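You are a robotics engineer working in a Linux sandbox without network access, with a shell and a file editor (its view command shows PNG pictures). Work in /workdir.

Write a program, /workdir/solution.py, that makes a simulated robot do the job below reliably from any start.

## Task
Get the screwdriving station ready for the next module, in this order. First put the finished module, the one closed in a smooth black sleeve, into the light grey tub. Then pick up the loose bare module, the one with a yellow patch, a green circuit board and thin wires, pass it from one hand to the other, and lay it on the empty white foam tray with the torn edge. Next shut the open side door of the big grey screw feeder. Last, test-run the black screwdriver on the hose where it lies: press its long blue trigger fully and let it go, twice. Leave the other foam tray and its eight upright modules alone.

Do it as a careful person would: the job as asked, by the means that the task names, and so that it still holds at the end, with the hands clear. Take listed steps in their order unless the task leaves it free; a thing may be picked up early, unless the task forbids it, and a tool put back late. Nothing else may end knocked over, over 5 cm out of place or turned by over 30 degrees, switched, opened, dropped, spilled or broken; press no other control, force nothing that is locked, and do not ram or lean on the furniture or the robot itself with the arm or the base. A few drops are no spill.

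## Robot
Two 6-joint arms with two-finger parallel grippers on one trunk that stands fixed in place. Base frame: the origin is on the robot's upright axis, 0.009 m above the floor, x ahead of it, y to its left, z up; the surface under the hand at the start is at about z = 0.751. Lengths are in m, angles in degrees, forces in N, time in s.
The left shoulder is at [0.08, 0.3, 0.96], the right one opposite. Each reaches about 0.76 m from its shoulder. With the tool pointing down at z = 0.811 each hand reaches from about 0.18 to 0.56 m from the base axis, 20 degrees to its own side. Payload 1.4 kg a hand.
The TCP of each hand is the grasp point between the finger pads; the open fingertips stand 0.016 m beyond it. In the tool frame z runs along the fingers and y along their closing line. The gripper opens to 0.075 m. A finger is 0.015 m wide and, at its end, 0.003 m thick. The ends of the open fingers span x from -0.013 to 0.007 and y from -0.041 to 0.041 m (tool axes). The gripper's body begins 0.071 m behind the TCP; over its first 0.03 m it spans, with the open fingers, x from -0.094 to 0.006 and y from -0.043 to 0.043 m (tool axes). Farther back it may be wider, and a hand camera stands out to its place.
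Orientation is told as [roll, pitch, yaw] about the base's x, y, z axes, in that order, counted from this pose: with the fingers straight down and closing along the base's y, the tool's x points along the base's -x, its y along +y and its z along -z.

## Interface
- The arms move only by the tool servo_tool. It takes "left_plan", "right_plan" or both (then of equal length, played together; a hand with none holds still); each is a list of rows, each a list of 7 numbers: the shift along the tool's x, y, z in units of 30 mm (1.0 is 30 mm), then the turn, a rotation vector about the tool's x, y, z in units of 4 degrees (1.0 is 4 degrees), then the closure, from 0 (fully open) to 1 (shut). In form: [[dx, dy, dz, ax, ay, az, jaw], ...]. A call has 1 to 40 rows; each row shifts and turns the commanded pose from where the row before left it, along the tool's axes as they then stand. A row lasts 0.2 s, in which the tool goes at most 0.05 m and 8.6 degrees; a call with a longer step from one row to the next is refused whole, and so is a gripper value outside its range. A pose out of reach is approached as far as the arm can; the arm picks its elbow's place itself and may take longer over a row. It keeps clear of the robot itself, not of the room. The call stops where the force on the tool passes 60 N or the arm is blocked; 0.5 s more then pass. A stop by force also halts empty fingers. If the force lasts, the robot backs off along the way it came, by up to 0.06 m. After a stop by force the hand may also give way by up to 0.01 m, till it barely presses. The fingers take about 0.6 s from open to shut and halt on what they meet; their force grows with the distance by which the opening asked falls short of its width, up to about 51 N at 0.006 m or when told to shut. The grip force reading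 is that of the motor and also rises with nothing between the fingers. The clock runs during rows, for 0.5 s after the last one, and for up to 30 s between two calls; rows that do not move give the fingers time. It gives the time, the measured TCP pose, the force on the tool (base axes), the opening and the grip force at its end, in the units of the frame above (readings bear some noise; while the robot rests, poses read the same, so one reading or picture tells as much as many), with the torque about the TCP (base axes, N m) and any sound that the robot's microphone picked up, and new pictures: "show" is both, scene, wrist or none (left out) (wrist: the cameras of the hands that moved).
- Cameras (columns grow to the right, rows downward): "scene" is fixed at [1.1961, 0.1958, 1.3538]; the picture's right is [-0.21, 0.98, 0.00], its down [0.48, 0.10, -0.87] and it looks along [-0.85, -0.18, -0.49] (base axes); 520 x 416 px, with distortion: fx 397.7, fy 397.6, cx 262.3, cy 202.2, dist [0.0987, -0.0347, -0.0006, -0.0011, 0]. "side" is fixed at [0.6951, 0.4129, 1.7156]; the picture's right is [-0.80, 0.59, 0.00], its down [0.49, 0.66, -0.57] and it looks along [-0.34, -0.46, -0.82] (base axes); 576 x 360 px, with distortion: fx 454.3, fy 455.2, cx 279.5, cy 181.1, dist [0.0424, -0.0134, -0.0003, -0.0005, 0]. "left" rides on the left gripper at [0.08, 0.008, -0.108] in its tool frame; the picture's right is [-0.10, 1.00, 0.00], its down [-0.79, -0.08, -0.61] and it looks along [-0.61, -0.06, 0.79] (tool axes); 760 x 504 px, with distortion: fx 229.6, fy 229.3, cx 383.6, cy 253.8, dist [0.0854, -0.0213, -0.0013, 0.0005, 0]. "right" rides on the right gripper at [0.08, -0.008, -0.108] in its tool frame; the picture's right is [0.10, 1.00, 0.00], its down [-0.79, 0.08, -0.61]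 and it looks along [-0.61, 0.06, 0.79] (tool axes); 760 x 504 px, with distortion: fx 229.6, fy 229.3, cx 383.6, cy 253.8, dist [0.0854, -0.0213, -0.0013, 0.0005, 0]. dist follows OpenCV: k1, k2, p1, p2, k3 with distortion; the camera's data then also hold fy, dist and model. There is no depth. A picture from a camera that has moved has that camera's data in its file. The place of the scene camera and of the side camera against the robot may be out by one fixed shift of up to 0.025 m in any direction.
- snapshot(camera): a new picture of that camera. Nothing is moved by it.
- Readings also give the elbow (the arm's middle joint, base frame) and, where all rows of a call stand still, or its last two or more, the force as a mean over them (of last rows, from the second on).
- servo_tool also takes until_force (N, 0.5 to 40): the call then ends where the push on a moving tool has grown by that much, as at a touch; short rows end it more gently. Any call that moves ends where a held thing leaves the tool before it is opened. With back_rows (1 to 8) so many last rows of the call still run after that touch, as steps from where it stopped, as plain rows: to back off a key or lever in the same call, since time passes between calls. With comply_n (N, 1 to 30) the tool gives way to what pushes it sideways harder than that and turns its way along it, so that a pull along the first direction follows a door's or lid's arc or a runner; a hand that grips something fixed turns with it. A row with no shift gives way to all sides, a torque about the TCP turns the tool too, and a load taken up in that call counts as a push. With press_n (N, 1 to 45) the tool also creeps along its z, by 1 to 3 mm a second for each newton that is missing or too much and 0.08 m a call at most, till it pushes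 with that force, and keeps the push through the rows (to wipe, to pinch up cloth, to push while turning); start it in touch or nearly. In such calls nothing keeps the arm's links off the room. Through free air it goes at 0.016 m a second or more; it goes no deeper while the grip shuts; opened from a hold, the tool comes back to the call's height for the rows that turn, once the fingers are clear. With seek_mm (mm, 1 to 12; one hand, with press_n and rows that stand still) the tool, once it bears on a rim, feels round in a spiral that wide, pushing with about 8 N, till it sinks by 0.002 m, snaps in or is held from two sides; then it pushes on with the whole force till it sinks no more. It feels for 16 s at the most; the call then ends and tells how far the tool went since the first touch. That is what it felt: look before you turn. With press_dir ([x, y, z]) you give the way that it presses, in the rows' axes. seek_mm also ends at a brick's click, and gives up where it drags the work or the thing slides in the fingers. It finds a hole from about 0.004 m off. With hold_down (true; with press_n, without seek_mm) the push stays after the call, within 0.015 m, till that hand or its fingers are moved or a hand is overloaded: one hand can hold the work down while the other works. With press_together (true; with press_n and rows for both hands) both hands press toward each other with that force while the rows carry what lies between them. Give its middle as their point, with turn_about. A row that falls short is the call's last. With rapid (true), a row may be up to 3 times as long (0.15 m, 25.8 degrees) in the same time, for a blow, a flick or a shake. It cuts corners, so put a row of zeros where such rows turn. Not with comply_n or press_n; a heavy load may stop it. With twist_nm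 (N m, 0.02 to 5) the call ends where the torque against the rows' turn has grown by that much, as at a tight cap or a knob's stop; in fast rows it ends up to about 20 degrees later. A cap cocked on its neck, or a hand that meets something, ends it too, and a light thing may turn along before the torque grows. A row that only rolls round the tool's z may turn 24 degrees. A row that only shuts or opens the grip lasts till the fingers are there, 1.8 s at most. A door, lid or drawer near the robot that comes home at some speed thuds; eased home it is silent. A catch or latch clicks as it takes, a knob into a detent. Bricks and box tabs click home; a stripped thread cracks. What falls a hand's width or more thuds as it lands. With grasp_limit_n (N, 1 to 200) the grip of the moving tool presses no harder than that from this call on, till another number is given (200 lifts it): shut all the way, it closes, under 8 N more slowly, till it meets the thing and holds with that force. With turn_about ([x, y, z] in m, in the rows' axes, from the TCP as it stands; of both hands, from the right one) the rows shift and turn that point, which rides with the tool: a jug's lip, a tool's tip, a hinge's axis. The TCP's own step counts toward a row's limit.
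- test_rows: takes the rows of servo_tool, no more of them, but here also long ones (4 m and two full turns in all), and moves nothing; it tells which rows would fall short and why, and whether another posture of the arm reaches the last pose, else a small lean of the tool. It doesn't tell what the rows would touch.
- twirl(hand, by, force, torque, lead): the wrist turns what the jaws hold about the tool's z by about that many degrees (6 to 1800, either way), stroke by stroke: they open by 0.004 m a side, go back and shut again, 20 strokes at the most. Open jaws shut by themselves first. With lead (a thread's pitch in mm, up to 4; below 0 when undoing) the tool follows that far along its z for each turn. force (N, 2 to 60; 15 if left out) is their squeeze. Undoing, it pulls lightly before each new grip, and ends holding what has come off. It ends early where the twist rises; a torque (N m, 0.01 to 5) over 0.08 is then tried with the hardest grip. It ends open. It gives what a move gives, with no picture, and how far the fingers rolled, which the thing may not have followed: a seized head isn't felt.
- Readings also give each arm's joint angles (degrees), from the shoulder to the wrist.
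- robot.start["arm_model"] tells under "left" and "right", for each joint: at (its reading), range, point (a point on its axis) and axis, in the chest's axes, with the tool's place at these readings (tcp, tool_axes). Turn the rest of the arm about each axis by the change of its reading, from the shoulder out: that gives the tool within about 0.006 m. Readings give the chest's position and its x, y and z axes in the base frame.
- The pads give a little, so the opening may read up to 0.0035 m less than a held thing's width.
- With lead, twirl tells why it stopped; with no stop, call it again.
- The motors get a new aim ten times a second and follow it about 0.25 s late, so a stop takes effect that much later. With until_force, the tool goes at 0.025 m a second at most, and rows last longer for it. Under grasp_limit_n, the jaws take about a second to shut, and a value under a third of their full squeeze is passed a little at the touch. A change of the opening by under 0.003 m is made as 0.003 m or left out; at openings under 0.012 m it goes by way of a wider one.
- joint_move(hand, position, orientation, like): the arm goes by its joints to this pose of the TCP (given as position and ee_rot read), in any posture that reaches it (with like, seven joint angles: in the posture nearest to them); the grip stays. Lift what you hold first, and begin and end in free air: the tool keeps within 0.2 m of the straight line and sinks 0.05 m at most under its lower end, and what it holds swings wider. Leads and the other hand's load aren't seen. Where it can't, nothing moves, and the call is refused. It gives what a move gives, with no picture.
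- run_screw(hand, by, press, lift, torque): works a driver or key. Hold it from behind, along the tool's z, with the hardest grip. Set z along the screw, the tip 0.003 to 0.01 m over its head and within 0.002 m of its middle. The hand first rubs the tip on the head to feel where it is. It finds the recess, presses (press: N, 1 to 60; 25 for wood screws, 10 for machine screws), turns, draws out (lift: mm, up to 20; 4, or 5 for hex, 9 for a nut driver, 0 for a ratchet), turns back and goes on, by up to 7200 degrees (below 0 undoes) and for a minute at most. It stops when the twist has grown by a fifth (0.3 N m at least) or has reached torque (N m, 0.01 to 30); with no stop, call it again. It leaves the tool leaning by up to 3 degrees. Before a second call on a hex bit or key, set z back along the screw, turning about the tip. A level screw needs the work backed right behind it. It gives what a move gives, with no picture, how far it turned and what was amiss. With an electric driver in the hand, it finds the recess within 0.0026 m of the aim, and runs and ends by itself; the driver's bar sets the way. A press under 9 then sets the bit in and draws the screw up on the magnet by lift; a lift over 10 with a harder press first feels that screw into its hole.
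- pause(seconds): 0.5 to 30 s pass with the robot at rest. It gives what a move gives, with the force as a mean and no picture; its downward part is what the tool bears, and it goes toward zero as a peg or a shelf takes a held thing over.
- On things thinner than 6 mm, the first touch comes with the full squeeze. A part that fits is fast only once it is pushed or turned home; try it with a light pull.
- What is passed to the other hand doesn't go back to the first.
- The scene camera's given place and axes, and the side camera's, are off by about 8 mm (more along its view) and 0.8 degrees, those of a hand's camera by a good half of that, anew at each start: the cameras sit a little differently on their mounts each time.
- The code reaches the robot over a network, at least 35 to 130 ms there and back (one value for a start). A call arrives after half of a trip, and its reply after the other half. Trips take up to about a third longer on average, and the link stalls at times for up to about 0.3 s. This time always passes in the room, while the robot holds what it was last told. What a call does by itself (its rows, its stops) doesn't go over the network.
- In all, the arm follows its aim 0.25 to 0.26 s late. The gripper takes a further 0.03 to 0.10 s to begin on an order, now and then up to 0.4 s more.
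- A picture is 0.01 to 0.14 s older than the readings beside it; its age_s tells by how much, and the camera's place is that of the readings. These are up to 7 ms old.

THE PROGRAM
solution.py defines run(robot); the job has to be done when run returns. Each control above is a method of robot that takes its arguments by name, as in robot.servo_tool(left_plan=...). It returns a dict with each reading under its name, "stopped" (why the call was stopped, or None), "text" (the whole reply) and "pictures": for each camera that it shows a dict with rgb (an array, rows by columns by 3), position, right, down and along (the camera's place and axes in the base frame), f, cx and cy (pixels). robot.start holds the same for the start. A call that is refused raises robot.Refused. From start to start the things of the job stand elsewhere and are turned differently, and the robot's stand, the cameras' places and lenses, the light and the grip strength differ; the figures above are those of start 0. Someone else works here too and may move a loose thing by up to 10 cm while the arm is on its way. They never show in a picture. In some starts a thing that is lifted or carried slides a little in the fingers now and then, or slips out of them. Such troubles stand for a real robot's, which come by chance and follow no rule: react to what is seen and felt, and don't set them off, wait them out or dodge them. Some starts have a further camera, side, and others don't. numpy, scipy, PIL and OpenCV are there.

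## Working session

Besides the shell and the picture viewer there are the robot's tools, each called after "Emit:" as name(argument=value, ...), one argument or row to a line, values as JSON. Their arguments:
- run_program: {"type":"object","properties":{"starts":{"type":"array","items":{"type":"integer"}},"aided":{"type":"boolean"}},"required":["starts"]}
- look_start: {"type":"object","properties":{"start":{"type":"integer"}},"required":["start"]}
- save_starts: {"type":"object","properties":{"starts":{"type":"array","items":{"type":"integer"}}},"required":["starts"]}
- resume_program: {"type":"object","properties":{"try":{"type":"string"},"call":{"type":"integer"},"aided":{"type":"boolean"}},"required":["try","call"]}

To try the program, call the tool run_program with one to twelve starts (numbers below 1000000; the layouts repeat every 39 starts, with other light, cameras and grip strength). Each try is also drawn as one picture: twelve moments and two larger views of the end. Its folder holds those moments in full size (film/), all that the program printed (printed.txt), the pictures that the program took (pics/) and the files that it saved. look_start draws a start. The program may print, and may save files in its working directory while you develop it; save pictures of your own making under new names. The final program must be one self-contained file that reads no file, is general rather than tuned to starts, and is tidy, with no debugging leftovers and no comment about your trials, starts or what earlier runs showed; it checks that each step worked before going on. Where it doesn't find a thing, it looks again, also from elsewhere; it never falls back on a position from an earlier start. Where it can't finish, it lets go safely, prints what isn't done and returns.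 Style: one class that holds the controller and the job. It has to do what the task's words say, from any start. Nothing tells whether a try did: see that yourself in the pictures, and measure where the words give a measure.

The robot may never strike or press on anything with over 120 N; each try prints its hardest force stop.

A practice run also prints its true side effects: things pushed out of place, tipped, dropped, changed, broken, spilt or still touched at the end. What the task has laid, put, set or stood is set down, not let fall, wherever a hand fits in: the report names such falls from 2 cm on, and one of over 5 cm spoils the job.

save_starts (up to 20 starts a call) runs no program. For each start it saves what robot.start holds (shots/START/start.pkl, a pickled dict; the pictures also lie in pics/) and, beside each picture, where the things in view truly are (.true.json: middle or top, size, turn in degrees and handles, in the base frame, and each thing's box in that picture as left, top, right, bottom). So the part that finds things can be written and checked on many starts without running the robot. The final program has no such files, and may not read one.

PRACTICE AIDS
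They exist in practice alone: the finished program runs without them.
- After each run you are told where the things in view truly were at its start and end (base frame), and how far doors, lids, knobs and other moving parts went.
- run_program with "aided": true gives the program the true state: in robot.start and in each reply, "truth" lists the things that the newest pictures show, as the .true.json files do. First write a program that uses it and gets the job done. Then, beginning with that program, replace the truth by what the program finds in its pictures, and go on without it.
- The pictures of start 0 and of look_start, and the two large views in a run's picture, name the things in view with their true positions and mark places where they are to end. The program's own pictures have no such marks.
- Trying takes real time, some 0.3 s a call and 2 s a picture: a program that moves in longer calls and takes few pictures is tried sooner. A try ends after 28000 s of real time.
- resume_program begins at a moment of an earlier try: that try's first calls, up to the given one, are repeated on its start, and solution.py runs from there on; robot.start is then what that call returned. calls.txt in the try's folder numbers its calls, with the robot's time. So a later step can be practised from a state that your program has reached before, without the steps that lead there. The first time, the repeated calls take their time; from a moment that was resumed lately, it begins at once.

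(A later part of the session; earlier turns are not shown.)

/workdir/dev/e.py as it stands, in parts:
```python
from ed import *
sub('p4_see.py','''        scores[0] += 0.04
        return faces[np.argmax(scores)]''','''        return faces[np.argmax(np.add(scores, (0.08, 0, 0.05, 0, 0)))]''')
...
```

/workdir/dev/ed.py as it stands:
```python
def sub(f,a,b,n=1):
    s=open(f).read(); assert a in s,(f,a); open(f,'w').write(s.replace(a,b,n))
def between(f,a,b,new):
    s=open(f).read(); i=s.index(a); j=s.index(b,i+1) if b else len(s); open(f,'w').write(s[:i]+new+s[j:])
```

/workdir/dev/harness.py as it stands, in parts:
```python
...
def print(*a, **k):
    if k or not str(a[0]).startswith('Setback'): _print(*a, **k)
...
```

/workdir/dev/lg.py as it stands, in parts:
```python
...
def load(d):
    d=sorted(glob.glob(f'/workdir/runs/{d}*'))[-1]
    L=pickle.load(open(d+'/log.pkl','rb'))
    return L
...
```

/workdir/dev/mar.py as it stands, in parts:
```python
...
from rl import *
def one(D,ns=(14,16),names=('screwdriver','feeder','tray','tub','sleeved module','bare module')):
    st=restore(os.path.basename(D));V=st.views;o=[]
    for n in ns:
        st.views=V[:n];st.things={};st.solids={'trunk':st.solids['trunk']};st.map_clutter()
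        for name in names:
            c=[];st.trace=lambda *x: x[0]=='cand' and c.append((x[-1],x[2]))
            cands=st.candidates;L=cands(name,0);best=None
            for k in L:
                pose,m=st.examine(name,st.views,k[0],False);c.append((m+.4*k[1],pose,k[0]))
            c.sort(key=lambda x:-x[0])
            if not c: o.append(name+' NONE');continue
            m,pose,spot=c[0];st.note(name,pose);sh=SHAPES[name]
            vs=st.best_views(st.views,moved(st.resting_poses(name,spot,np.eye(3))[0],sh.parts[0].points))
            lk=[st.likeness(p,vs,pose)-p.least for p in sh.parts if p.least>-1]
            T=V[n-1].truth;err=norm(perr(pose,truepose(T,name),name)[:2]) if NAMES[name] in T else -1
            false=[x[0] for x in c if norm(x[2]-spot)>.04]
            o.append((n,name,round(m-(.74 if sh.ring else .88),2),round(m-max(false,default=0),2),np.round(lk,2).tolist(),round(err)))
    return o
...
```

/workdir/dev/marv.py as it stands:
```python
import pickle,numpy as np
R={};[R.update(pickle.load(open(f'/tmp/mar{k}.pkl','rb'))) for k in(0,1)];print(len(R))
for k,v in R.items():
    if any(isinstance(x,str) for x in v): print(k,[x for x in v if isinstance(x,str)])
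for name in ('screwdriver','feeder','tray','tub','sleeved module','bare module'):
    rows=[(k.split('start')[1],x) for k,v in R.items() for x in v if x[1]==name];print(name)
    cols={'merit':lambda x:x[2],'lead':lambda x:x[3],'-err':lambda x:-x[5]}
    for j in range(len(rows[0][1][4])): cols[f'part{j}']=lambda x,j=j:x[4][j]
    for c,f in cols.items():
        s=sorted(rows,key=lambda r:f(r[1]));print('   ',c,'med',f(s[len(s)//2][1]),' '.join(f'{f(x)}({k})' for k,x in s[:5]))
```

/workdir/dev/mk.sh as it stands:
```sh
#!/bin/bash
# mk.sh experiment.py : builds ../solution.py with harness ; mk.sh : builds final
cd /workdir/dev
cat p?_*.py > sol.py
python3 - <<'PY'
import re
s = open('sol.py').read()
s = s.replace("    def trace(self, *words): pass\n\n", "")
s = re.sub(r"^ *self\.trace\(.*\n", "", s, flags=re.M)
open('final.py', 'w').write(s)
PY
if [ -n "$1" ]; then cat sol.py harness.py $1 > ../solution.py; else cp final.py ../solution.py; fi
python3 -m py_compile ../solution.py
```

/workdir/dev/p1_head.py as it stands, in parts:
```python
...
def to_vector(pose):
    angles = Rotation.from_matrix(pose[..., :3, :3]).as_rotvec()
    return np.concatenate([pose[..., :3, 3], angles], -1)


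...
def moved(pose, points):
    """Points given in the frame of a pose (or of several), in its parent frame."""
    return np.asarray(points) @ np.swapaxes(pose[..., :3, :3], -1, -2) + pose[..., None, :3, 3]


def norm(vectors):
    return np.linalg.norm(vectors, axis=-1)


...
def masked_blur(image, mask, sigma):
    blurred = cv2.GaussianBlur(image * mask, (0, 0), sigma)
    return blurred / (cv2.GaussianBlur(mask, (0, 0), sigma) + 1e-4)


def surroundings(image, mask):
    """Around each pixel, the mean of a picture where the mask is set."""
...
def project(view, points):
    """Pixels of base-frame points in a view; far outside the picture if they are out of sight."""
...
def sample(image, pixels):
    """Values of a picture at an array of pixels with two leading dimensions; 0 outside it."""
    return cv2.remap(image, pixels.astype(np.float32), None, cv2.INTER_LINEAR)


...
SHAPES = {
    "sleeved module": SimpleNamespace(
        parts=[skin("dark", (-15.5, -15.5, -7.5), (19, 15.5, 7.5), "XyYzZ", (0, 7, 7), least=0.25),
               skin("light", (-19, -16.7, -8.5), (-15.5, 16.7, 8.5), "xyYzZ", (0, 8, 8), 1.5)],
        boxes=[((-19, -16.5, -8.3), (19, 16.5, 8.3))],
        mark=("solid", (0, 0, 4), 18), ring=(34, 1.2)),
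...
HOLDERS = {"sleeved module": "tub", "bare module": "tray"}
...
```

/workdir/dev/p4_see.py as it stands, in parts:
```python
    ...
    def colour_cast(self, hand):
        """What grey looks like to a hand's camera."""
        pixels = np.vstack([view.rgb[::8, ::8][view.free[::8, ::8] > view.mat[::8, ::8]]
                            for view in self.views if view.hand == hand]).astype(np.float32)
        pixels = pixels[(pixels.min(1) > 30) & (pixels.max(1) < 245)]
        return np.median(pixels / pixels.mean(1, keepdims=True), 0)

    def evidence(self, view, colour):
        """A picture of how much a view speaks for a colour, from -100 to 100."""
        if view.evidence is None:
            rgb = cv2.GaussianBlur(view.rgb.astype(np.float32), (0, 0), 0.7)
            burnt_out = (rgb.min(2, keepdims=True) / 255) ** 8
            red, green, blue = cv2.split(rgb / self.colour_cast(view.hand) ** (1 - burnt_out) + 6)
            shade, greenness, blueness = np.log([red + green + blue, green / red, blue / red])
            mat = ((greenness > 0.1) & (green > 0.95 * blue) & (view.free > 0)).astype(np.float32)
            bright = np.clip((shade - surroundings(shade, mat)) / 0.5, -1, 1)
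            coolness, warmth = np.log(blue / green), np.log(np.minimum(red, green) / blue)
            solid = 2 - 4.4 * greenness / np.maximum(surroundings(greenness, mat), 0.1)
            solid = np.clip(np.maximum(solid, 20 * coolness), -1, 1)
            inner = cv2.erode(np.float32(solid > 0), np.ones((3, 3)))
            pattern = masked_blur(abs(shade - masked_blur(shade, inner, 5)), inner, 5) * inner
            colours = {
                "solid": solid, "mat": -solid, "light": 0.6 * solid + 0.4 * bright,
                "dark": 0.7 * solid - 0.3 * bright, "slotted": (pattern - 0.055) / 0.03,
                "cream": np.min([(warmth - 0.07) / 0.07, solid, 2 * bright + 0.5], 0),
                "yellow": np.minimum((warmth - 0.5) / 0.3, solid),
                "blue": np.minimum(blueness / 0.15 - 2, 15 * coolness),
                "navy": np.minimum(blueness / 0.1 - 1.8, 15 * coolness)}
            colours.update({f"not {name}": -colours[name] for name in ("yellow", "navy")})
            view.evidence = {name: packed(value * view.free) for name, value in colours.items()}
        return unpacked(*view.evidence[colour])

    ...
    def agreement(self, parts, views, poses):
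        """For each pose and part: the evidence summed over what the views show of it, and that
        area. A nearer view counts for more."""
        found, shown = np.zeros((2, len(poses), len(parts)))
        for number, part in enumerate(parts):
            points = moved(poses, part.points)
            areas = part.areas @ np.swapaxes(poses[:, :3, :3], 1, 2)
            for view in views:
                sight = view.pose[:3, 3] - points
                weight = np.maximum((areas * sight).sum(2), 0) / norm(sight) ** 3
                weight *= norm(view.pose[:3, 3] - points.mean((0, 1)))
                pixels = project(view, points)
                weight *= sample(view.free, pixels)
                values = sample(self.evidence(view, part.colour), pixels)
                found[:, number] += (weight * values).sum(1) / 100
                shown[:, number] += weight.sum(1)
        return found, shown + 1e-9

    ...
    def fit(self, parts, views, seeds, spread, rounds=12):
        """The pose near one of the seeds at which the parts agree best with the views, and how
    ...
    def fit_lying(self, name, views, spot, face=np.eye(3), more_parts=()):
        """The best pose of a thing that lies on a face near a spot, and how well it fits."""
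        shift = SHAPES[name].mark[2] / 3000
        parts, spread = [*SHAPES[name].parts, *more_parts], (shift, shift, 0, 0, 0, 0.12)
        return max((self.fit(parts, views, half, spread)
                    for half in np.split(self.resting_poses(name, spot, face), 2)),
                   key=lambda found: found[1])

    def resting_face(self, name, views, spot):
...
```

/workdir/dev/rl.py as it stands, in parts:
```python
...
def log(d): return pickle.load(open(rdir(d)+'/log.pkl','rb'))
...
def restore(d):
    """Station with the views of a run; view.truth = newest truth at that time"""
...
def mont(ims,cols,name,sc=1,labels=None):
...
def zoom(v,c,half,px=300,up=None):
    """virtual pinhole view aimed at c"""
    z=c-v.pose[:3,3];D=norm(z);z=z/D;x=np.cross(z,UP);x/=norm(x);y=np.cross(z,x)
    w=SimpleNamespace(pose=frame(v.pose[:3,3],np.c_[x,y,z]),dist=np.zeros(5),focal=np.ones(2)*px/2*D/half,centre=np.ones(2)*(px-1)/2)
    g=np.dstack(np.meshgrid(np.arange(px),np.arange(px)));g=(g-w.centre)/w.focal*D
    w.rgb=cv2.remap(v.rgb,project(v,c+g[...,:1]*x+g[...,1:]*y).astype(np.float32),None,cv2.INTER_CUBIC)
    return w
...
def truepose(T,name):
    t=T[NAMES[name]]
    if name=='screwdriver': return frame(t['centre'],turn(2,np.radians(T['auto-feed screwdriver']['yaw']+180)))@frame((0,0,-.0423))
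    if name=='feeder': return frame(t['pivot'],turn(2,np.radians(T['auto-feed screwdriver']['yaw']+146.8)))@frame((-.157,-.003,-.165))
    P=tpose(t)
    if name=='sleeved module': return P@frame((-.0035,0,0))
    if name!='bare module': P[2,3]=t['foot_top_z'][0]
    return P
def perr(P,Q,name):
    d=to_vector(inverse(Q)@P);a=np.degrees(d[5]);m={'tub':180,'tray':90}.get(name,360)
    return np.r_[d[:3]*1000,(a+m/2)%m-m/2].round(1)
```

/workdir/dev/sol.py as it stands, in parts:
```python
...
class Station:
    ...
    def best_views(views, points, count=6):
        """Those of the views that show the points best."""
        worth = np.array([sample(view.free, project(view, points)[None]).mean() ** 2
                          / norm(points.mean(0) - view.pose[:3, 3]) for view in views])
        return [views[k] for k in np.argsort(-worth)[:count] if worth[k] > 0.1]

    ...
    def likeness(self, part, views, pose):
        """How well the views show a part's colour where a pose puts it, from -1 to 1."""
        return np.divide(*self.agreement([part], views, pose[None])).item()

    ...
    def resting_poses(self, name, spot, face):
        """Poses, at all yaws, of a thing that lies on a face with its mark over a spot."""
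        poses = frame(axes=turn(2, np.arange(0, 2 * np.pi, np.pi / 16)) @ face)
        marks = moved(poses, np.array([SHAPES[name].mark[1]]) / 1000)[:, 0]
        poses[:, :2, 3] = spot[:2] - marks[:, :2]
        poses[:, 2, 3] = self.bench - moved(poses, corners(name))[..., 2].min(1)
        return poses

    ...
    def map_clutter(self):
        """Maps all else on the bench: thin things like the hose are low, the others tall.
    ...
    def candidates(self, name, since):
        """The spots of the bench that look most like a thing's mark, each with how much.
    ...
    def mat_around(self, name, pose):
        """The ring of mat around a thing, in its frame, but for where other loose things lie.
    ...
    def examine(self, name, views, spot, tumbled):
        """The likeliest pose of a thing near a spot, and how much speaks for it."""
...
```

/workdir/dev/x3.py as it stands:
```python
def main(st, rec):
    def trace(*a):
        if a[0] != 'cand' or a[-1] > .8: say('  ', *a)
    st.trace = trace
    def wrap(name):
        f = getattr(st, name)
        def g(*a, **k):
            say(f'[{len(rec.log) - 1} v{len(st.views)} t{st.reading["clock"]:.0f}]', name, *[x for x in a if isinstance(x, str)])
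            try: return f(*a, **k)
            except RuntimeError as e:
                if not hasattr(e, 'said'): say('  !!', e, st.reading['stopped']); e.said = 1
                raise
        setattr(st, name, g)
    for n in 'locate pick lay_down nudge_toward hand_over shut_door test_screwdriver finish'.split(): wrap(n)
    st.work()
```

View /workdir/v/o.png

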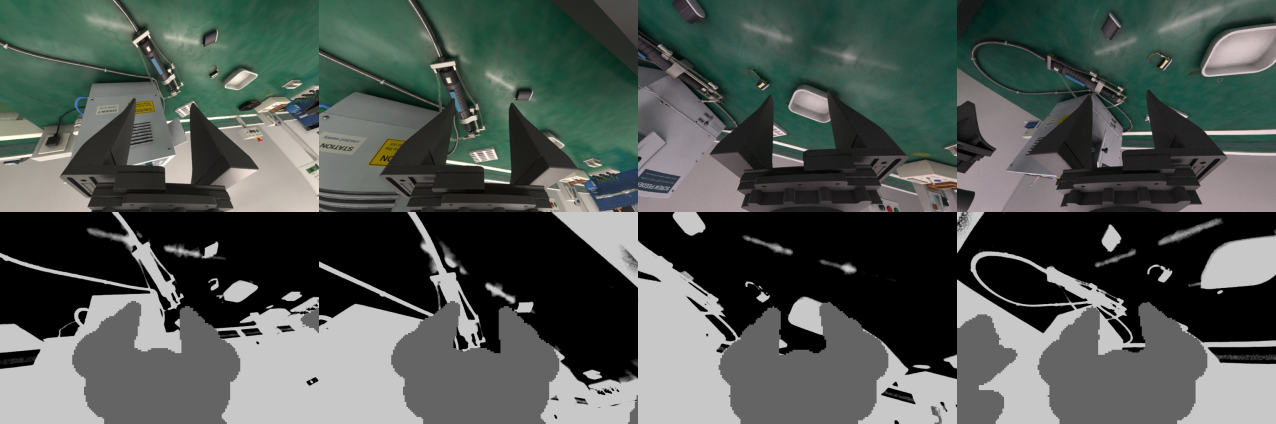

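```bash
cd /workdir/dev && cat > t1894.py <<'EOF'
from rl import *
for d in ('031_start1894','023_start23','012_start4'):
  st=restore(d);V=st.views;T=dict(st.things);print(d,to_vector(T['feeder']))
  for n in (14,16):
    st.views=V[:n];st.things={'screwdriver':T['screwdriver']};st.solids={'trunk':st.solids['trunk']};st.map_clutter();sh=SHAPES['feeder']
    for spot,k in st.candidates('feeder',0):
        pose,m=st.examine('feeder',st.views,spot,False)
        vs=st.best_views(st.views,moved(st.resting_poses('feeder',spot,np.eye(3))[0],sh.parts[0].points))
        print(n,spot,round(k,2),round(m,2),to_vector(pose),[round(st.likeness(p,vs,pose),2) for p in sh.parts[:3]],[[k for k,x in enumerate(V) if x is v][0] for v in vs])
EOF
python3 t1894.py
```

```text
031_start1894 [ 0.4724 -0.1193  0.7712  0.      0.      0.0311]
14 [ 0.48   -0.194   0.9086] 1.13 0.95 [ 0.4711 -0.1182  0.7706  0.      0.      0.0022] [0.93, 0.85, 0.99] [13, 10, 1, 2]
16 [ 0.48   -0.194   0.9086] 1.13 0.5 [ 0.4384 -0.2617  0.7706  0.      0.      2.6427] [0.0, -0.99, -0.75] [13, 10, 1, 2]
023_start23 [ 0.6012 -0.2492  0.7604  0.      0.      0.2184]
14 [ 0.62   -0.314   0.8979] 0.99 0.89 [ 0.5964 -0.2392  0.7599  0.      0.      0.182 ] [0.91, -0.6, 0.97] [2, 13, 10]
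16 [ 0.638  -0.332   0.8979] 0.75 0.89 [ 0.5951 -0.2398  0.7599  0.      0.      0.1991] [0.93, 0.61, 0.99] [2, 13, 10, 15, 0]
16 [ 0.6    -0.298   0.8979] 0.75 0.87 [ 0.5948 -0.2386  0.7599  0.      0.      0.1929] [0.92, 0.62, 0.99] [2, 13, 10, 15]
012_start4 [ 0.5916 -0.333   0.7714  0.      0.      0.0619]
14 [ 0.594  -0.402   0.9104] 0.95 0.92 [ 0.5881 -0.3327  0.7724  0.      0.      0.0379] [0.89, 0.0, 0.96] [0, 10]
14 [ 0.648  -0.42    0.9104] 0.89 0.99 [ 0.5921 -0.3337  0.7724  0.      0.      0.0065] [1.0, 0.0, 1.0] [0]
16 [ 0.594  -0.402   0.9104] 0.95 0.92 [ 0.5881 -0.3328  0.7724  0.      0.      0.0386] [0.89, 0.0, 0.97] [0, 10]
16 [ 0.648  -0.42    0.9104] 0.89 0.99 [ 0.5949 -0.3335  0.7724  0.      0.     -0.0072] [1.0, 0.0, 1.0] [0]
```

```bash
cd /workdir/dev && python3 - <<'EOF'
from ed import *
sub('p4_see.py','''        return max((self.fit(parts, views, half, spread)
                    for half in np.split(self.resting_poses(name, spot, face), 2)),
                   key=lambda found: found[1])
''','''        poses = np.array([self.fit(parts, views, half, spread)[0]
                          for half in np.split(self.resting_poses(name, spot, face), 2)])
        found, shown = np.sum(self.agreement(parts, views, poses), -1)
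        return poses[found.argmax()], (found / shown)[found.argmax()]
''')
EOF
./mk.sh x3.py; cat > t406.py <<'EOF'
from rl import *
def comps(st,view):
    rgb = cv2.GaussianBlur(view.rgb.astype(np.float32), (0, 0), 0.7)
    burnt_out = (rgb.min(2, keepdims=True) / 255) ** 8
    red, green, blue = cv2.split(rgb / st.colour_cast(view.hand) ** (1 - burnt_out) + 6)
    shade, greenness, blueness = np.log([red + green + blue, green / red, blue / red])
    mat = ((greenness > 0.1) & (green > 0.95 * blue) & (view.free > 0)).astype(np.float32)
    bright = np.clip((shade - surroundings(shade, mat)) / 0.5, -1, 1)
    coolness, warmth = np.log(blue / green), np.log(np.minimum(red, green) / blue)
    solid = 2 - 4.4 * greenness / np.maximum(surroundings(greenness, mat), 0.1)
    solid = np.clip(np.maximum(solid, 20 * coolness), -1, 1)
    return np.dstack([warmth,solid,bright,rgb.max(2)/255]).astype(np.float32)
np.set_printoptions(precision=2)
for d in ('030_start406','033_start453','034_start601','034_start510','023_start15'):
    st=restore(d);V=st.views;st.views=V[:16];name='bare module'
    P=truepose(V[15].truth,name);sh=SHAPES[name]
    vs=st.best_views(st.views,moved(P,sh.parts[0].points))
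    pose,m=st.fit_lying(name,vs,moved(P,[(-.021,0,0)])[0]);print(d,perr(pose,P,name),m,st.colour_cast('left'),st.colour_cast('right'))
    for v in vs:
        C=comps(st,v);pts=[sh.parts[0].points,np.c_[[-.029]*5,np.linspace(-.008,.008,5),[.0087]*5],sh.parts[3].points]
        print('  ',v.hand[0],*[np.median(sample(C,project(v,moved(pose,p))[None])[0],0) for p in pts])
EOF
python3 t406.py
```

```text
030_start406 [-3.1 -0.4  2.1 -1.1] 0.17315240871856516 [1.02 0.97 1.01] [0.92 1.03 1.05]
   r [0.03 1.   1.   0.91] [0.   1.   1.   0.93] [-0.03  1.   -0.01  0.46]
   r [0.05 1.   0.96 0.82] [0.01 1.   0.99 0.86] [-0.03  1.   -0.06  0.45]
   l [0.08 1.   1.   0.85] [-0.01  1.    0.97  0.78] [ 0.01  1.   -0.07  0.47]
   r [0.04 1.   1.   0.87] [0.01 1.   1.   0.91] [-0.04  1.   -0.16  0.43]
   l [0.09 1.   0.98 0.89] [-0.    1.    1.    0.92] [-0.01  1.   -0.18  0.46]
   l [0.06 1.   1.   0.94] [-0.01  1.    1.    0.87] [ 0.02  1.   -0.07  0.43]
033_start453 [-0.2 -5.2 -0.1  1.7] 0.45815081243327005 [1.07 0.99 0.94] [1.05 1.02 0.93]
   r [0.21 1.   1.   0.91] [-0.01  1.    1.    0.9 ] [ 0.05  1.   -0.15  0.31]
   r [0.09 1.   1.   0.8 ] [-0.05  1.    1.    0.79] [0.06 1.   0.03 0.36]
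   r [0.02 1.   1.   0.97] [-0.01  1.    1.    0.99] [0.06 1.   0.21 0.49]
   l [0.13 1.   1.   0.81] [-0.05  1.    1.    0.79] [0.04 1.   0.63 0.46]
   r [0.07 1.   1.   0.83] [-0.05  1.    1.    0.82] [0.05 1.   0.1  0.41]
   l [0.1  0.97 1.   0.79] [-0.03  1.    1.    0.79] [0.03 1.   0.22 0.43]
034_start601 [-3.2 -1.4  1.4  0. ] 0.4735107251501213 [1.01 1.   0.99] [1.   1.02 0.97]
   r [0.1  1.   1.   0.84] [-0.01  1.    1.    0.87] [0.03 1.   0.29 0.4 ]
   r [0.04 1.   1.   0.88] [-0.01  1.    1.    0.89] [0.03 1.   0.21 0.48]
   l [0.18 1.   1.   0.83] [-0.05  0.99  1.    0.74] [ 0.05  1.   -0.01  0.36]
   r [0.03 1.   1.   0.9 ] [-0.01  1.    1.    0.91] [0.03 1.   0.18 0.46]
   l [0.24 1.   1.   0.84] [-0.04  1.    1.    0.77] [ 0.01  1.   -0.05  0.34]
   l [0.25 1.   1.   0.85] [-0.05  1.    1.    0.73] [ 0.07  1.   -0.09  0.27]
034_start510 [ 1.  -6.6  2.4  0.9] 0.4853430113438371 [0.99 1.04 0.97] [0.91 1.05 1.05]
   r [0.04 1.   1.   0.99] [0.01 1.   1.   0.99] [0.   1.   0.32 0.54]
   r [0.05 1.   1.   0.99] [0. 1. 1. 1.] [-0.    1.    0.87  0.65]
   r [0.1  1.   1.   0.97] [0.01 1.   1.   0.95] [0.03 1.   0.63 0.59]
   l [0.2  1.   1.   0.78] [-0.05  0.91  1.    0.6 ] [0.09 1.   0.81 0.41]
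   l [0.2  1.   1.   0.79] [-0.05  1.    1.    0.65] [0.02 1.   0.42 0.32]
   r [0.08 1.   1.   0.97] [-0.    1.    1.    0.95] [0.03 1.   0.57 0.56]
023_start15 [ 3.7 -3.6  3.   0.2] 0.8129591598561364 [1.01 1.01 0.97] [1.04 0.98 0.97]
   l [0.28 1.   1.   0.96] [-0.03  1.    1.    0.88] [-0.02  1.    0.04  0.27]
   r [0.2  1.   1.   0.84] [-0.03  1.    1.    0.7 ] [ 0.05  1.   -0.28  0.24]
   r [0.25 1.   1.   0.92] [-0.04  1.    1.    0.74] [-0.02  1.   -0.08  0.22]
   r [0.15 1.   1.   0.84] [-0.04  1.    1.    0.69] [ 0.05  1.   -0.17  0.31]
   r [0.19 1.   1.   0.81] [-0.03  1.    1.    0.66] [ 0.1   1.   -0.09  0.27]
   l [0.21 1.   1.   0.72] [-0.04  0.98  1.    0.64] [0.15 1.   0.14 0.33]
```

```bash
cd /workdir/dev && cat fev.py | head -20; python3 fev.py 2>&1 | tail -8 | cut -c1-250; python3 - <<'EOF'
from ed import *
sub('p4_see.py','''            pattern = masked_blur(abs(shade - masked_blur(shade, inner, 5)), inner, 5) * inner
''','''            # White foam may be too bright for the camera to show its slots.
            pattern = abs(shade - masked_blur(shade, inner, 5)) + 0.07 * burnt_out[..., 0]
            pattern = masked_blur(pattern, inner, 5) * inner
''')
sub('p4_see.py','(warmth - 0.07) / 0.07','(warmth - 0.015) / 0.07')
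EOF
./mk.sh x3.py; python3 fev.py 2>&1 | tail -8 | cut -c1-250
```

```text
from rl import *
st=restore('026_start'+os.path.basename(rdir('026*')).split('start')[1]);st.views=[]
R=[]
for run,name,t,spot,bench,vs in pickle.load(open('fset.pkl','rb')):
    if t['tilt']==36: continue
    st.bench=bench;faces=[*turn(0, np.radians([0, 90, 180, 270])), turn(1, -np.pi / 2)];row=[]
    for f in faces:
        sk=mat_beside(SHAPES[name].boxes[0], f);P,s=st.fit_lying(name,vs,spot,f,[sk]);a,b=st.agreement(SHAPES[name].parts,vs,P[None])
        row.append((s,a.sum()/b.sum(),a[0,0]/b.sum(),a[0,0]/b[0,0],st.likeness(sk,vs,P),np.degrees(bearing(P[:3,1]))))
    R.append((run,name,t['tilt'],t['yaw'],len(vs),np.array(row)))
pickle.dump(R,open('fev.pkl','wb'))
for r in R:
    if r[2]>20: print(*r[:5],'\n',r[5][:,:5].T.round(2))
 [-0.37  0.    0.    0.    0.86]
 [ 0.93  0.91  0.96  0.91  0.97]]
030_start320 bare module 90 -18.0 4 
 [[ 0.4   0.64  0.7   0.66  0.75]
 [-0.33  0.27  0.29  0.19  0.44]
 [-0.38  0.    0.   -0.02  0.06]
 [-0.7   0.    0.   -0.23  0.81]
 [ 0.97  0.94  0.97  0.94  0.97]]
 [-0.37  0.    0.    0.    0.86]
 [ 0.93  0.91  0.96  0.91  0.97]]
030_start320 bare module 90 -18.0 4 
 [[ 0.4   0.64  0.7   0.66  0.75]
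 [-0.33  0.27  0.29  0.19  0.44]
 [-0.38  0.    0.   -0.02  0.06]
 [-0.7   0.    0.   -0.23  0.81]
 [ 0.97  0.94  0.97  0.94  0.97]]
```

```bash
cd /workdir/dev && export OMP_NUM_THREADS=1 OPENBLAS_NUM_THREADS=1; (timeout 570 python3 mar.py 0 12 & timeout 570 python3 mar.py 1 12; wait); python3 marv.py | tail -n +10
```

```text
feeder
    merit med 0.46 -0.6(7) 0.07(1894) 0.17(80) 0.18(29) 0.18(41)
    lead med 1.35 0.01(23) 0.04(4) 0.6(7) 0.87(85) 0.95(1894)
    -err med -5 -168(7) -11(510) -10(78) -10(237) -10(471)
    part0 med 0.62 -0.3(7) -0.3(1894) 0.31(29) 0.35(68) 0.37(2174)
    part1 med 0.68 -1.05(1894) -1.02(7) 0.65(2254) 0.66(38) 0.67(41)
tray
    merit med 0.46 0.39(1414) 0.39(1894) 0.4(406) 0.4(1774) 0.4(19)
    lead med 1.11 0.34(1894) 0.41(25) 0.41(406) 0.48(601) 0.49(84)
    -err med -7 -13(30) -13(36) -13(32) -12(29) -12(25)
    part0 med 0.37 0.27(2) 0.31(10) 0.31(80) 0.31(1414) 0.31(364)
    part1 med 0.97 0.79(510) 0.86(320) 0.88(237) 0.89(37) 0.9(19)
tub
    merit med 0.53 0.21(17) 0.27(31) 0.27(13) 0.31(2254) 0.37(34)
    lead med 1.3 0.8(1894) 0.95(17) 1.01(31) 1.01(13) 1.05(2254)
    -err med -4 -8(1) -8(32) -7(84) -6(27) -6(36)
    part0 med 0.39 0.33(442) 0.34(31) 0.34(364) 0.35(247) 0.35(13)
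sleeved module
    merit med 0.42 -0.77(1894) -0.2(247) 0.0(1774) 0.11(13) 0.18(1414)
    lead med 1.0 0.22(1894) 0.36(1334) 0.49(247) 0.52(1774) 0.55(1)
    -err med -4 -69(247) -7(25) -7(442) -7(32) -7(78)
    part0 med 0.46 -0.06(1894) 0.06(247) 0.37(10) 0.37(83) 0.38(5)
bare module
    merit med 0.51 -1.23(1894) 0.17(406) 0.17(17) 0.23(36) 0.29(601)
    lead med 1.72 0.04(1894) 1.4(453) 1.43(25) 1.49(33) 1.49(17)
    -err med -4 -9(19) -7(1) -7(315) -7(510) -7(78)
    part0 med 0.9 -0.38(1894) 0.45(406) 0.65(601) 0.69(453) 0.75(510)
```

```bash
cd /workdir/dev && python3 - <<'EOF'
from ed import *
sub('p4_see.py','''                weight = np.maximum((areas * sight).sum(2), 0) / norm(sight) ** 3
''','''                weight = np.maximum((areas * sight).sum(2), 0) / np.maximum(norm(sight), 0.12) ** 3
''')
EOF
./mk.sh x3.py; cat > fdr.py <<'EOF'
# feeder and screwdriver fits under several random seeds
from rl import *
Ds={}
for D in sorted(glob.glob('/workdir/runs/*/state.pkl')):
    D=os.path.dirname(D);b=os.path.basename(D)
    if int(b[:3])>=int(sys.argv[2]): Ds[b.split('start')[-1]]=b
for b in list(Ds.values())[int(sys.argv[1])::2]:
    st=restore(b);V=st.views;T=dict(st.things);o=[]
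    if 'feeder' not in T: continue
    for n in (14,16):
        st.views=V[:n];st.things={'screwdriver':T['screwdriver']};L=st.candidates('feeder',0)
        for seed in range(3):
            c=[(m+.4*k,pose) for spot,k in L for pose,m in [st.examine('feeder',st.views,spot,False)]]
            if not c: o.append(f'{n}:none');break
            m,P=max(c,key=lambda x:x[0]);e=perr(P,T['feeder'],'feeder')
            if m<.95 or norm(e[:2])>12 or abs(e[3])>4: o.append(f'{n}:{m:.2f} {norm(e[:2]):.0f}mm {e[3]:.0f}d')
    if o: print(b,'; '.join(o),flush=True)
EOF
export OMP_NUM_THREADS=1 OPENBLAS_NUM_THREADS=1; (timeout 570 python3 fdr.py 0 12 & timeout 570 python3 fdr.py 1 12; wait)
```

```text
024_start2 14:none; 16:none
024_start10 14:none; 16:none
012_start4 16:1.35 4mm -4d
014_start31 14:1.42 14mm -2d; 14:1.42 14mm -2d; 14:1.42 14mm -2d; 16:1.42 14mm -2d; 16:1.42 14mm -2d; 16:1.42 14mm -2d
013_start3 14:1.36 14mm -4d; 14:1.36 14mm -4d; 14:1.36 14mm -4d; 16:1.35 14mm -4d; 16:1.35 13mm -4d; 16:1.35 14mm -4d
021_start41 14:none
021_start68 14:1.08 12mm -1d; 16:1.08 13mm -1d; 16:1.08 13mm -1d; 16:1.08 13mm -1d
021_start9 16:1.34 11mm -4d
023_start16 14:1.36 7mm -5d; 14:1.36 7mm -5d; 14:1.36 7mm -5d; 16:1.36 7mm -5d; 16:1.36 7mm -5d; 16:1.36 7mm -5d
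023_start15 14:1.39 16mm -7d; 14:1.39 16mm -7d; 14:1.39 16mm -7d; 16:1.39 16mm -7d; 16:1.39 15mm -8d; 16:1.39 15mm -7d
024_start18 14:1.20 16mm -2d; 14:1.20 16mm -2d; 14:1.20 16mm -2d; 16:1.20 16mm -2d; 16:1.20 16mm -2d; 16:1.20 16mm -2d
023_start21 14:1.27 13mm -2d; 14:1.27 13mm -2d; 14:1.27 14mm -1d; 16:1.27 14mm -0d; 16:1.28 13mm -2d; 16:1.27 13mm -2d
032_start80 14:none
027_start82 14:1.42 4mm -6d; 14:1.42 4mm -6d; 14:1.42 4mm -6d; 16:1.42 6mm -7d; 16:1.43 4mm -6d; 16:1.42 4mm -6d
027_start87 16:1.35 1mm -4d
031_start1414 14:none
034_start601 14:1.36 3mm -4d; 14:1.36 3mm -4d; 14:1.36 3mm -4d; 16:1.37 3mm -5d; 16:1.37 3mm -4d; 16:1.37 3mm -4d
```

```bash
cd /workdir/dev; cat > t1774.py <<'EOF'
from rl import *
ims=[];lab=[]
for d,xy in (('031_start1774',(.356,.096)),('023_start13',None),('031_start1414',None),('023_start17',None)):
    st=restore(d);V=st.views;st.views=V[:16];name='sleeved module' if '17' != d[-2:] else 'bare module';sh=SHAPES[name]
    for k in HOLDERS: st.things.pop(k);st.solids.pop(k,None)
    st.map_clutter();c=[(m+.4*k,k,spot,pose) for spot,k in st.candidates(name,0) for pose,m in [st.examine(name,st.views,spot,False)]]
    print(d,[(round(m,2),round(float(k),2),s[:2].round(2)) for m,k,s,_ in c])
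    m,k,spot,pose=max(c,key=lambda x:x[0])
    vs=st.best_views(st.views,moved(pose,sh.parts[0].points))
    print('  ',[round(st.likeness(p,vs,pose),2) for p in sh.parts+[st.mat_around(name,pose)]])
    for v in (vs*6)[:6]:
        ims.append(zoom(v,pose[:3,3],.06,200).rgb);lab.append('%s %.2f %.2f %.2f'%(v.hand[0],norm(v.pose[:3,3]-pose[:3,3]),st.likeness(sh.parts[0],[v],pose),st.likeness(st.mat_around(name,pose),[v],pose)))
mont(ims,6,'o',labels=lab)
EOF
python3 t1774.py
```

```text
031_start1774 [(np.float64(0.23), 1.19, array([0.36, 0.3 ])), (np.float64(0.74), 1.16, array([0.36, 0.1 ])), (np.float64(-0.51), 0.75, array([ 0.42, -0.43])), (np.float64(-0.46), 0.74, array([ 0.46, -0.24])), (np.float64(-0.49), 0.71, array([ 0.32, -0.18]))]
   [0.65, 0.89, 0.56]
023_start13 [(np.float64(0.85), 1.08, array([ 0.32, -0.19])), (np.float64(-0.06), 1.06, array([ 0.27, -0.02])), (np.float64(-0.46), 0.81, array([ 0.23, -0.49])), (np.float64(-0.33), 0.77, array([ 0.26, -0.46])), (np.float64(-0.57), 0.76, array([ 0.71, -0.28]))]
   [0.71, 0.97, 0.61]
031_start1414 [(np.float64(0.92), 1.12, array([ 0.52, -0.07])), (np.float64(0.01), 1.07, array([ 0.45, -0.04])), (np.float64(-0.21), 0.86, array([ 0.66, -0.33])), (np.float64(-0.4), 0.82, array([ 0.68, -0.27])), (np.float64(-0.61), 0.65, array([ 0.76, -0.47]))]
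   [0.76, 0.79, 0.7]
023_start17 [(np.float64(-0.53), 1.01, array([ 0.38, -0.19])), (np.float64(0.91), 0.98, array([ 0.31, -0.12])), (np.float64(-0.48), 0.88, array([ 0.28, -0.46])), (np.float64(-0.85), 0.79, array([ 0.25, -0.49])), (np.float64(-0.87), 0.75, array([ 0.48, -0.5 ]))]
   [1.0, 0.95, 0.15, 0.62, 0.68]
```

View /workdir/v/o.png

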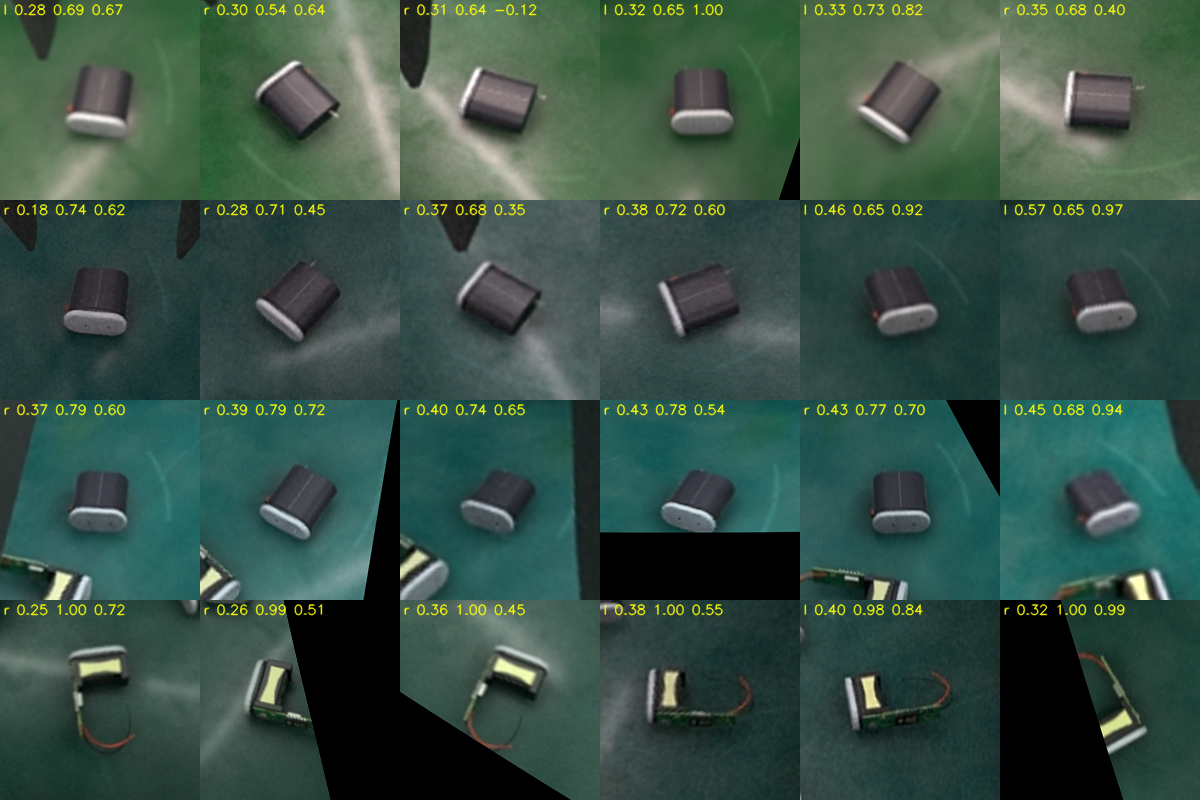

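```bash
cd /workdir/dev && python3 - <<'EOF'
import pickle,numpy as np
R={};[R.update(pickle.load(open(f'/tmp/mar{k}.pkl','rb'))) for k in(0,1)]
for name in ('screwdriver','feeder','tray','tub','sleeved module','bare module'):
    th=.74 if 'module' in name or name=='tub' else .88
    rows=sorted(((round(x[2]+th-x[3],2),k.split('start')[1]) for k,v in R.items() for x in v if x[1]==name),reverse=True)
    print(name,th,' '.join(f'{a}({b})' for a,b in rows[:12]))
EOF
export OMP_NUM_THREADS=1 OPENBLAS_NUM_THREADS=1; (timeout 570 python3 reg.py '033*' '034*' '032*' > /tmp/a & timeout 570 python3 reg.py '030*' '029*' '025*' > /tmp/b; wait); cat /tmp/a /tmp/b | sed 's/_start/ /' | cut -c1-200
```

```text
screwdriver 0.88 0.16(12) 0.0(9) 0.0(87) 0.0(85) 0.0(83) 0.0(82) 0.0(81) 0.0(80) 0.0(78) 0.0(7) 0.0(68) 0.0(633)
feeder 0.88 1.31(4) 1.18(23) 0.49(85) 0.31(34) 0.26(13) 0.0(9) 0.0(87) 0.0(84) 0.0(83) 0.0(82) 0.0(80) -0.0(78)
tray 0.88 0.93(1894) 0.89(25) 0.87(406) 0.85(84) 0.82(601) 0.43(315) 0.4(633) 0.4(1454) 0.37(32) 0.35(26) 0.34(83) 0.33(279)
tub 0.74 0.55(1894) 0.0(9) -0.0(87) 0.0(85) 0.0(84) 0.0(83) 0.0(82) 0.0(81) -0.0(78) 0.0(7) 0.0(633) -0.0(601)
sleeved module 0.74 0.64(1334) 0.63(78) 0.62(82) 0.61(4) 0.56(563) 0.56(1054) 0.55(2) 0.54(1) 0.53(24) 0.5(80) 0.48(84) 0.45(23)
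bare module 0.74 -0.28(30) -0.3(247) -0.32(453) -0.35(33) -0.35(2174) -0.35(1454) -0.36(25) -0.37(80) -0.37(50) -0.37(1774) -0.38(81) -0.38(328)
033 258 s 1.0/-0.4, b 1.2/-0.5, s 1.0/-0.5, s* 1.1/-0.6, s* 0.0/-0.9, b 1.2/-0.4, b* 0.0/0.1
033 328 s 1.1/-0.4, b 1.2/-0.4, s 1.1/-0.4, s* 0.0/-0.3, b 1.2/-0.2, b* 1.5/0.2, b* 0.0/0.4
033 432 s 1.2/-0.4, b 1.2/-0.5, s 1.2/-0.4, s* 0.0/0.7, b 1.2/-0.6, b* 0.0/-0.1
033 442 s 1.1/-0.4, b 1.3/-0.5, s 1.1/-0.4, s* 0.0/-0.1, b 1.3/-0.2, b* 1.1/-0.3, b* 0.0/-0.0
033 453 s 1.1/-0.4, b 1.1/-0.3, s 1.1/-0.4, s* 0.0/-1.6, b 1.1/-0.2, b* 1.0/0.0TUMB90, b* 1.4/0.1, b* 0.0/0.8
034 432 s 1.2/-0.4, b 1.3/-0.5, s 1.2/-0.4, s* 0.0/0.7, b 1.2/-0.5, b* 0.0/0.3
034 471 s 1.0/-0.4, b 1.3/-0.4, s 1.0/-0.4, s* 0.0/-0.5, b 1.1/-0.4, b* 0.0/0.2
034 510 s 1.2/-0.4, b 1.2/-0.4, s 1.2/-0.4, s* 0.0/0.2, b 1.2/-0.5, b* 0.9/0.6TUMB0, b* 1.2/-0.3TUMB180, b* 0.9/0.3TUMB90, b* 1.4/0.6
034 563 s 1.2/-0.3, b 1.2/-0.5, s 1.2/-0.3, s* 0.0/0.9, b 1.2/-0.1, b* 1.5/0.2, b* 0.0/0.5
034 601 s 1.1/-0.5, b 1.1/-0.6, s 1.1/-0.5, s* 0.0/-0.4, b 1.1/-0.2, b* 1.6/1.0, b* 0.0/-1.7
034 633 s 1.1/-0.5, b 1.4/-0.4, s 1.1/-0.4, s* 0.0/0.3, b 1.3/-0.4, b* 1.1/0.3TUMB180, b* 1.2/-0.5TUMB180, b* 1.0/-0.0TUMB90, b* 1.4/0.1, b* 0.0/0.6
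032 1454 s 1.2/-0.2, b 1.4/-0.3, s 1.2/-0.2, s* 0.0/0.6, b 1.4/-0.1, b* 1.5/1.2, b* 1.4/0.8, b* 1.4/0.4, b* 0.0/0.6
032 315 s 1.1/-0.4, b 1.3/-0.5, s 1.1/-0.4, s* 0.0/0.6, b 1.2/-0.3, b* 1.4/0.4, b* 0.0/-0.2
032 320 s 1.2/-0.2, b 1.1/-0.6, s 1.2/-0.2, s* 0.0/-0.6, b 1.0/-0.3, b* 0.0/-0.3
032 432 s 1.2/-0.4, b 1.2/-0.5, s 1.2/-0.4, s* 0.0/0.8, b 1.2/-0.5
032 80 s 1.3/-0.2, b 1.2/-0.4, s 1.3/-0.2, s* 0.0/-0.0, b 1.2/-0.2, b* 1.5/0.0, b* 0.0/0.5
030 247 s 1.0/-0.4, b 1.3/-0.4, s 1.0/-0.4, s* 1.2/0.1, s* 1.0/-0.3, s* 0.0/-0.6, b 1.2/-0.2, b 0.5/-0.2
030 320 s 1.2/-0.2, b 1.1/-0.6, s 1.2/-0.1, s* 0.0/-0.5, b 1.1/-0.3, b* 0.9/-0.0TUMB90, b* 0.9/-0.0TUMB90, b* 0.9/-0.0TUMB90, b* 0.9/0.2TUMB90
030 364 s 1.1/-0.4, b 1.3/-0.4, s 1.1/-0.3, s* 0.0/-0.4, b 1.3/-0.1, b* 1.4/0.3, b* 0.0/0.6
030 406 s 1.1/-0.4, b 1.0/-0.6, s 1.1/-0.4, s* 0.0/-0.3, b 1.1/-0.2, b* 1.6/1.0, b* 0.0/0.3
030 453 s 1.1/-0.4, b 1.1/-0.3, s 1.1/-0.4, s* 0.0/-0.1, b 1.1/-0.2, b* 1.2/0.4, b* 1.2/-1.7, b* 1.3/0.3
030 84 s 1.1/-0.4, b 1.1/-0.6, s 1.1/-0.4, s* 0.0/-0.4, b 1.1/-0.6, b* 0.0/0.2
029 237 s 1.1/-0.4, b 1.3/-0.4, s 1.1/-0.4, s* 1.3/1.0, s* 0.5/0.1, s* 1.4/0.3, s* 0.0/0.6, b 1.3/-0.3, b* 1.6/0.9, b* 0.0/-0.3
029 279 s 1.1/-0.5, b 1.2/-0.6, s 1.1/-0.5, s* 0.0/0.0, b 1.2/-0.5, b* 1.6/0.7, b* 0.0/-0.2
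029 364 s 1.1/-0.4, b 1.3/-0.5, s 1.1/-0.4, s* 0.0/-0.1, b 1.3/-0.1
029 406 s 1.1/-0.4, b 1.0/-0.7, s 1.1/-0.5, s* 0.0/-0.0, b* 1.3/0.4, b* 0.0/-0.0
029 453 s 1.1/-0.5, b 1.1/-0.4, s 1.1/-0.5, s* 0.0/-0.7, b 1.1/-0.2, b* 1.1/-0.0TUMB180, b* 0.9/-0.0TUMB180, b* 0.9/-0.0TUMB180, b* 0.9/0.0TUMB180, b* 0.9/0.0TUMB180
029 84 s 1.1/-0.4, b 1.1/-0.6, s 1.1/-0.4, s* 0.0/0.8, b 1.2/-0.6, b* 0.0/-0.0
025 24 s 1.2/-0.5, b 1.3/-0.6, s 1.2/-0.5, s* 0.0/-1.6, b 1.3/-0.2, b* 0.0/-0.0
025 25 s 1.2/0.3, b 1.0/-0.5, s 1.2/0.3, s* 1.2/0.5, s* 1.4/-0.2, s* 1.4/0.9, s* 1.4/0.2, s* 1.1/-0.0, s* 1.4/-0.4
025 26 s 1.2/-0.4, b 1.2/-0.5, s 1.2/-0.4, s* 0.0/-0.0, b 1.2/-0.1, b* 0.0/0.1
025 27 s 1.1/-0.4, b 1.3/-0.5, s 1.1/-0.4, s* 0.0/0.0, b 1.3/-0.4, b* 0.0/0.2
025 28 s 1.2/-0.4, b 1.1/-0.4, s 1.2/-0.4, s* 0.0/-0.4, b 1.1/-0.4, b* 0.0/0.1
025 30 s 1.2/-0.3, b 1.3/-0.3, s 1.2/-0.3, s* 0.0/-0.0, b 1.3/-0.1, b* 0.0/0.4
025 32 s 1.2/-0.3, b 1.2/-0.5, s 1.2/-0.4, s* 0.0/-1.6, b 1.2/-0.1, b 1.1/-0.1, b 1.1/-0.1, b 1.1/-0.1, b 1.1/-0.1, b 1.1/-0.1
025 35 s 1.2/-0.4, b 1.4/-0.4, s 1.2/-0.4, s* 0.0/0.6, b 1.4/-0.1, b* 1.5/0.6, b* 1.5/0.2, b* 0.0/-1.7
```

```bash
cd /workdir/dev && sed -i "s/names=('screwdriver','feeder','tray','tub','sleeved module','bare module')/names=('screwdriver','feeder','tub','tray','bare module','sleeved module')/" mar.py && cat >> marv.py <<'EOF'
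for name in ('feeder','tray','tub','sleeved module','bare module'):
    th=.74 if 'module' in name or name=='tub' else .88
    rows=sorted(((round(x[2]+th-x[3],2),k.split('start')[1]) for k,v in R.items() for x in v if x[1]==name),reverse=True)
    print('FALSE',name,' '.join(f'{a}({b})' for a,b in rows[:6]))
EOF
export OMP_NUM_THREADS=1 OPENBLAS_NUM_THREADS=1; (timeout 570 python3 mar.py 0 12 & timeout 570 python3 mar.py 1 12; wait); python3 marv.py | grep -v -E "part|lead"
```

```text
70
024_start2 ['feeder NONE']
024_start10 ['feeder NONE']
screwdriver
    merit med 0.36 0.3(1) 0.3(1894) 0.31(1054) 0.31(510) 0.31(15)
    -err med -4 -8(78) -7(442) -7(26) -7(32) -6(14)
feeder
    merit med 0.46 0.17(80) 0.18(29) 0.18(41) 0.2(68) 0.2(2174)
    -err med -5 -11(510) -10(78) -10(237) -10(471) -9(1)
tray
    merit med 0.45 -0.79(31) -0.75(442) -0.73(13) -0.73(17) -0.72(364)
    -err med -8 -378(81) -301(31) -278(17) -251(1) -232(34)
tub
    merit med 0.53 0.3(31) 0.3(13) 0.3(17) 0.31(2254) 0.4(1414)
    -err med -4 -357(81) -282(31) -277(17) -247(1) -237(34)
sleeved module
    merit med 0.41 -0.2(247) -0.0(1774) 0.11(13) 0.18(1414) 0.18(17)
    -err med -4 -69(247) -7(25) -7(442) -7(32) -7(78)
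bare module
    merit med 0.51 0.17(406) 0.17(17) 0.23(36) 0.29(601) 0.31(1414)
    -err med -4 -9(19) -7(1) -7(315) -7(510) -7(78)
FALSE feeder 1.31(4) 1.18(23) 0.49(85) 0.31(34) 0.26(13) 0.0(9)
FALSE tray 0.19(2) 0.0(9) 0.0(87) 0.0(85) 0.0(84) 0.0(83)
FALSE tub 1.25(510) 1.24(237) 1.23(21) 1.22(471) 1.22(432) 1.22(33)
FALSE sleeved module 0.24(36) 0.09(1) -0.01(31) -0.07(34) -0.16(17) -0.17(320)
FALSE bare module 0.03(10) 0.02(80) 0.0(35) -0.04(29) -0.05(68) -0.06(32)
```

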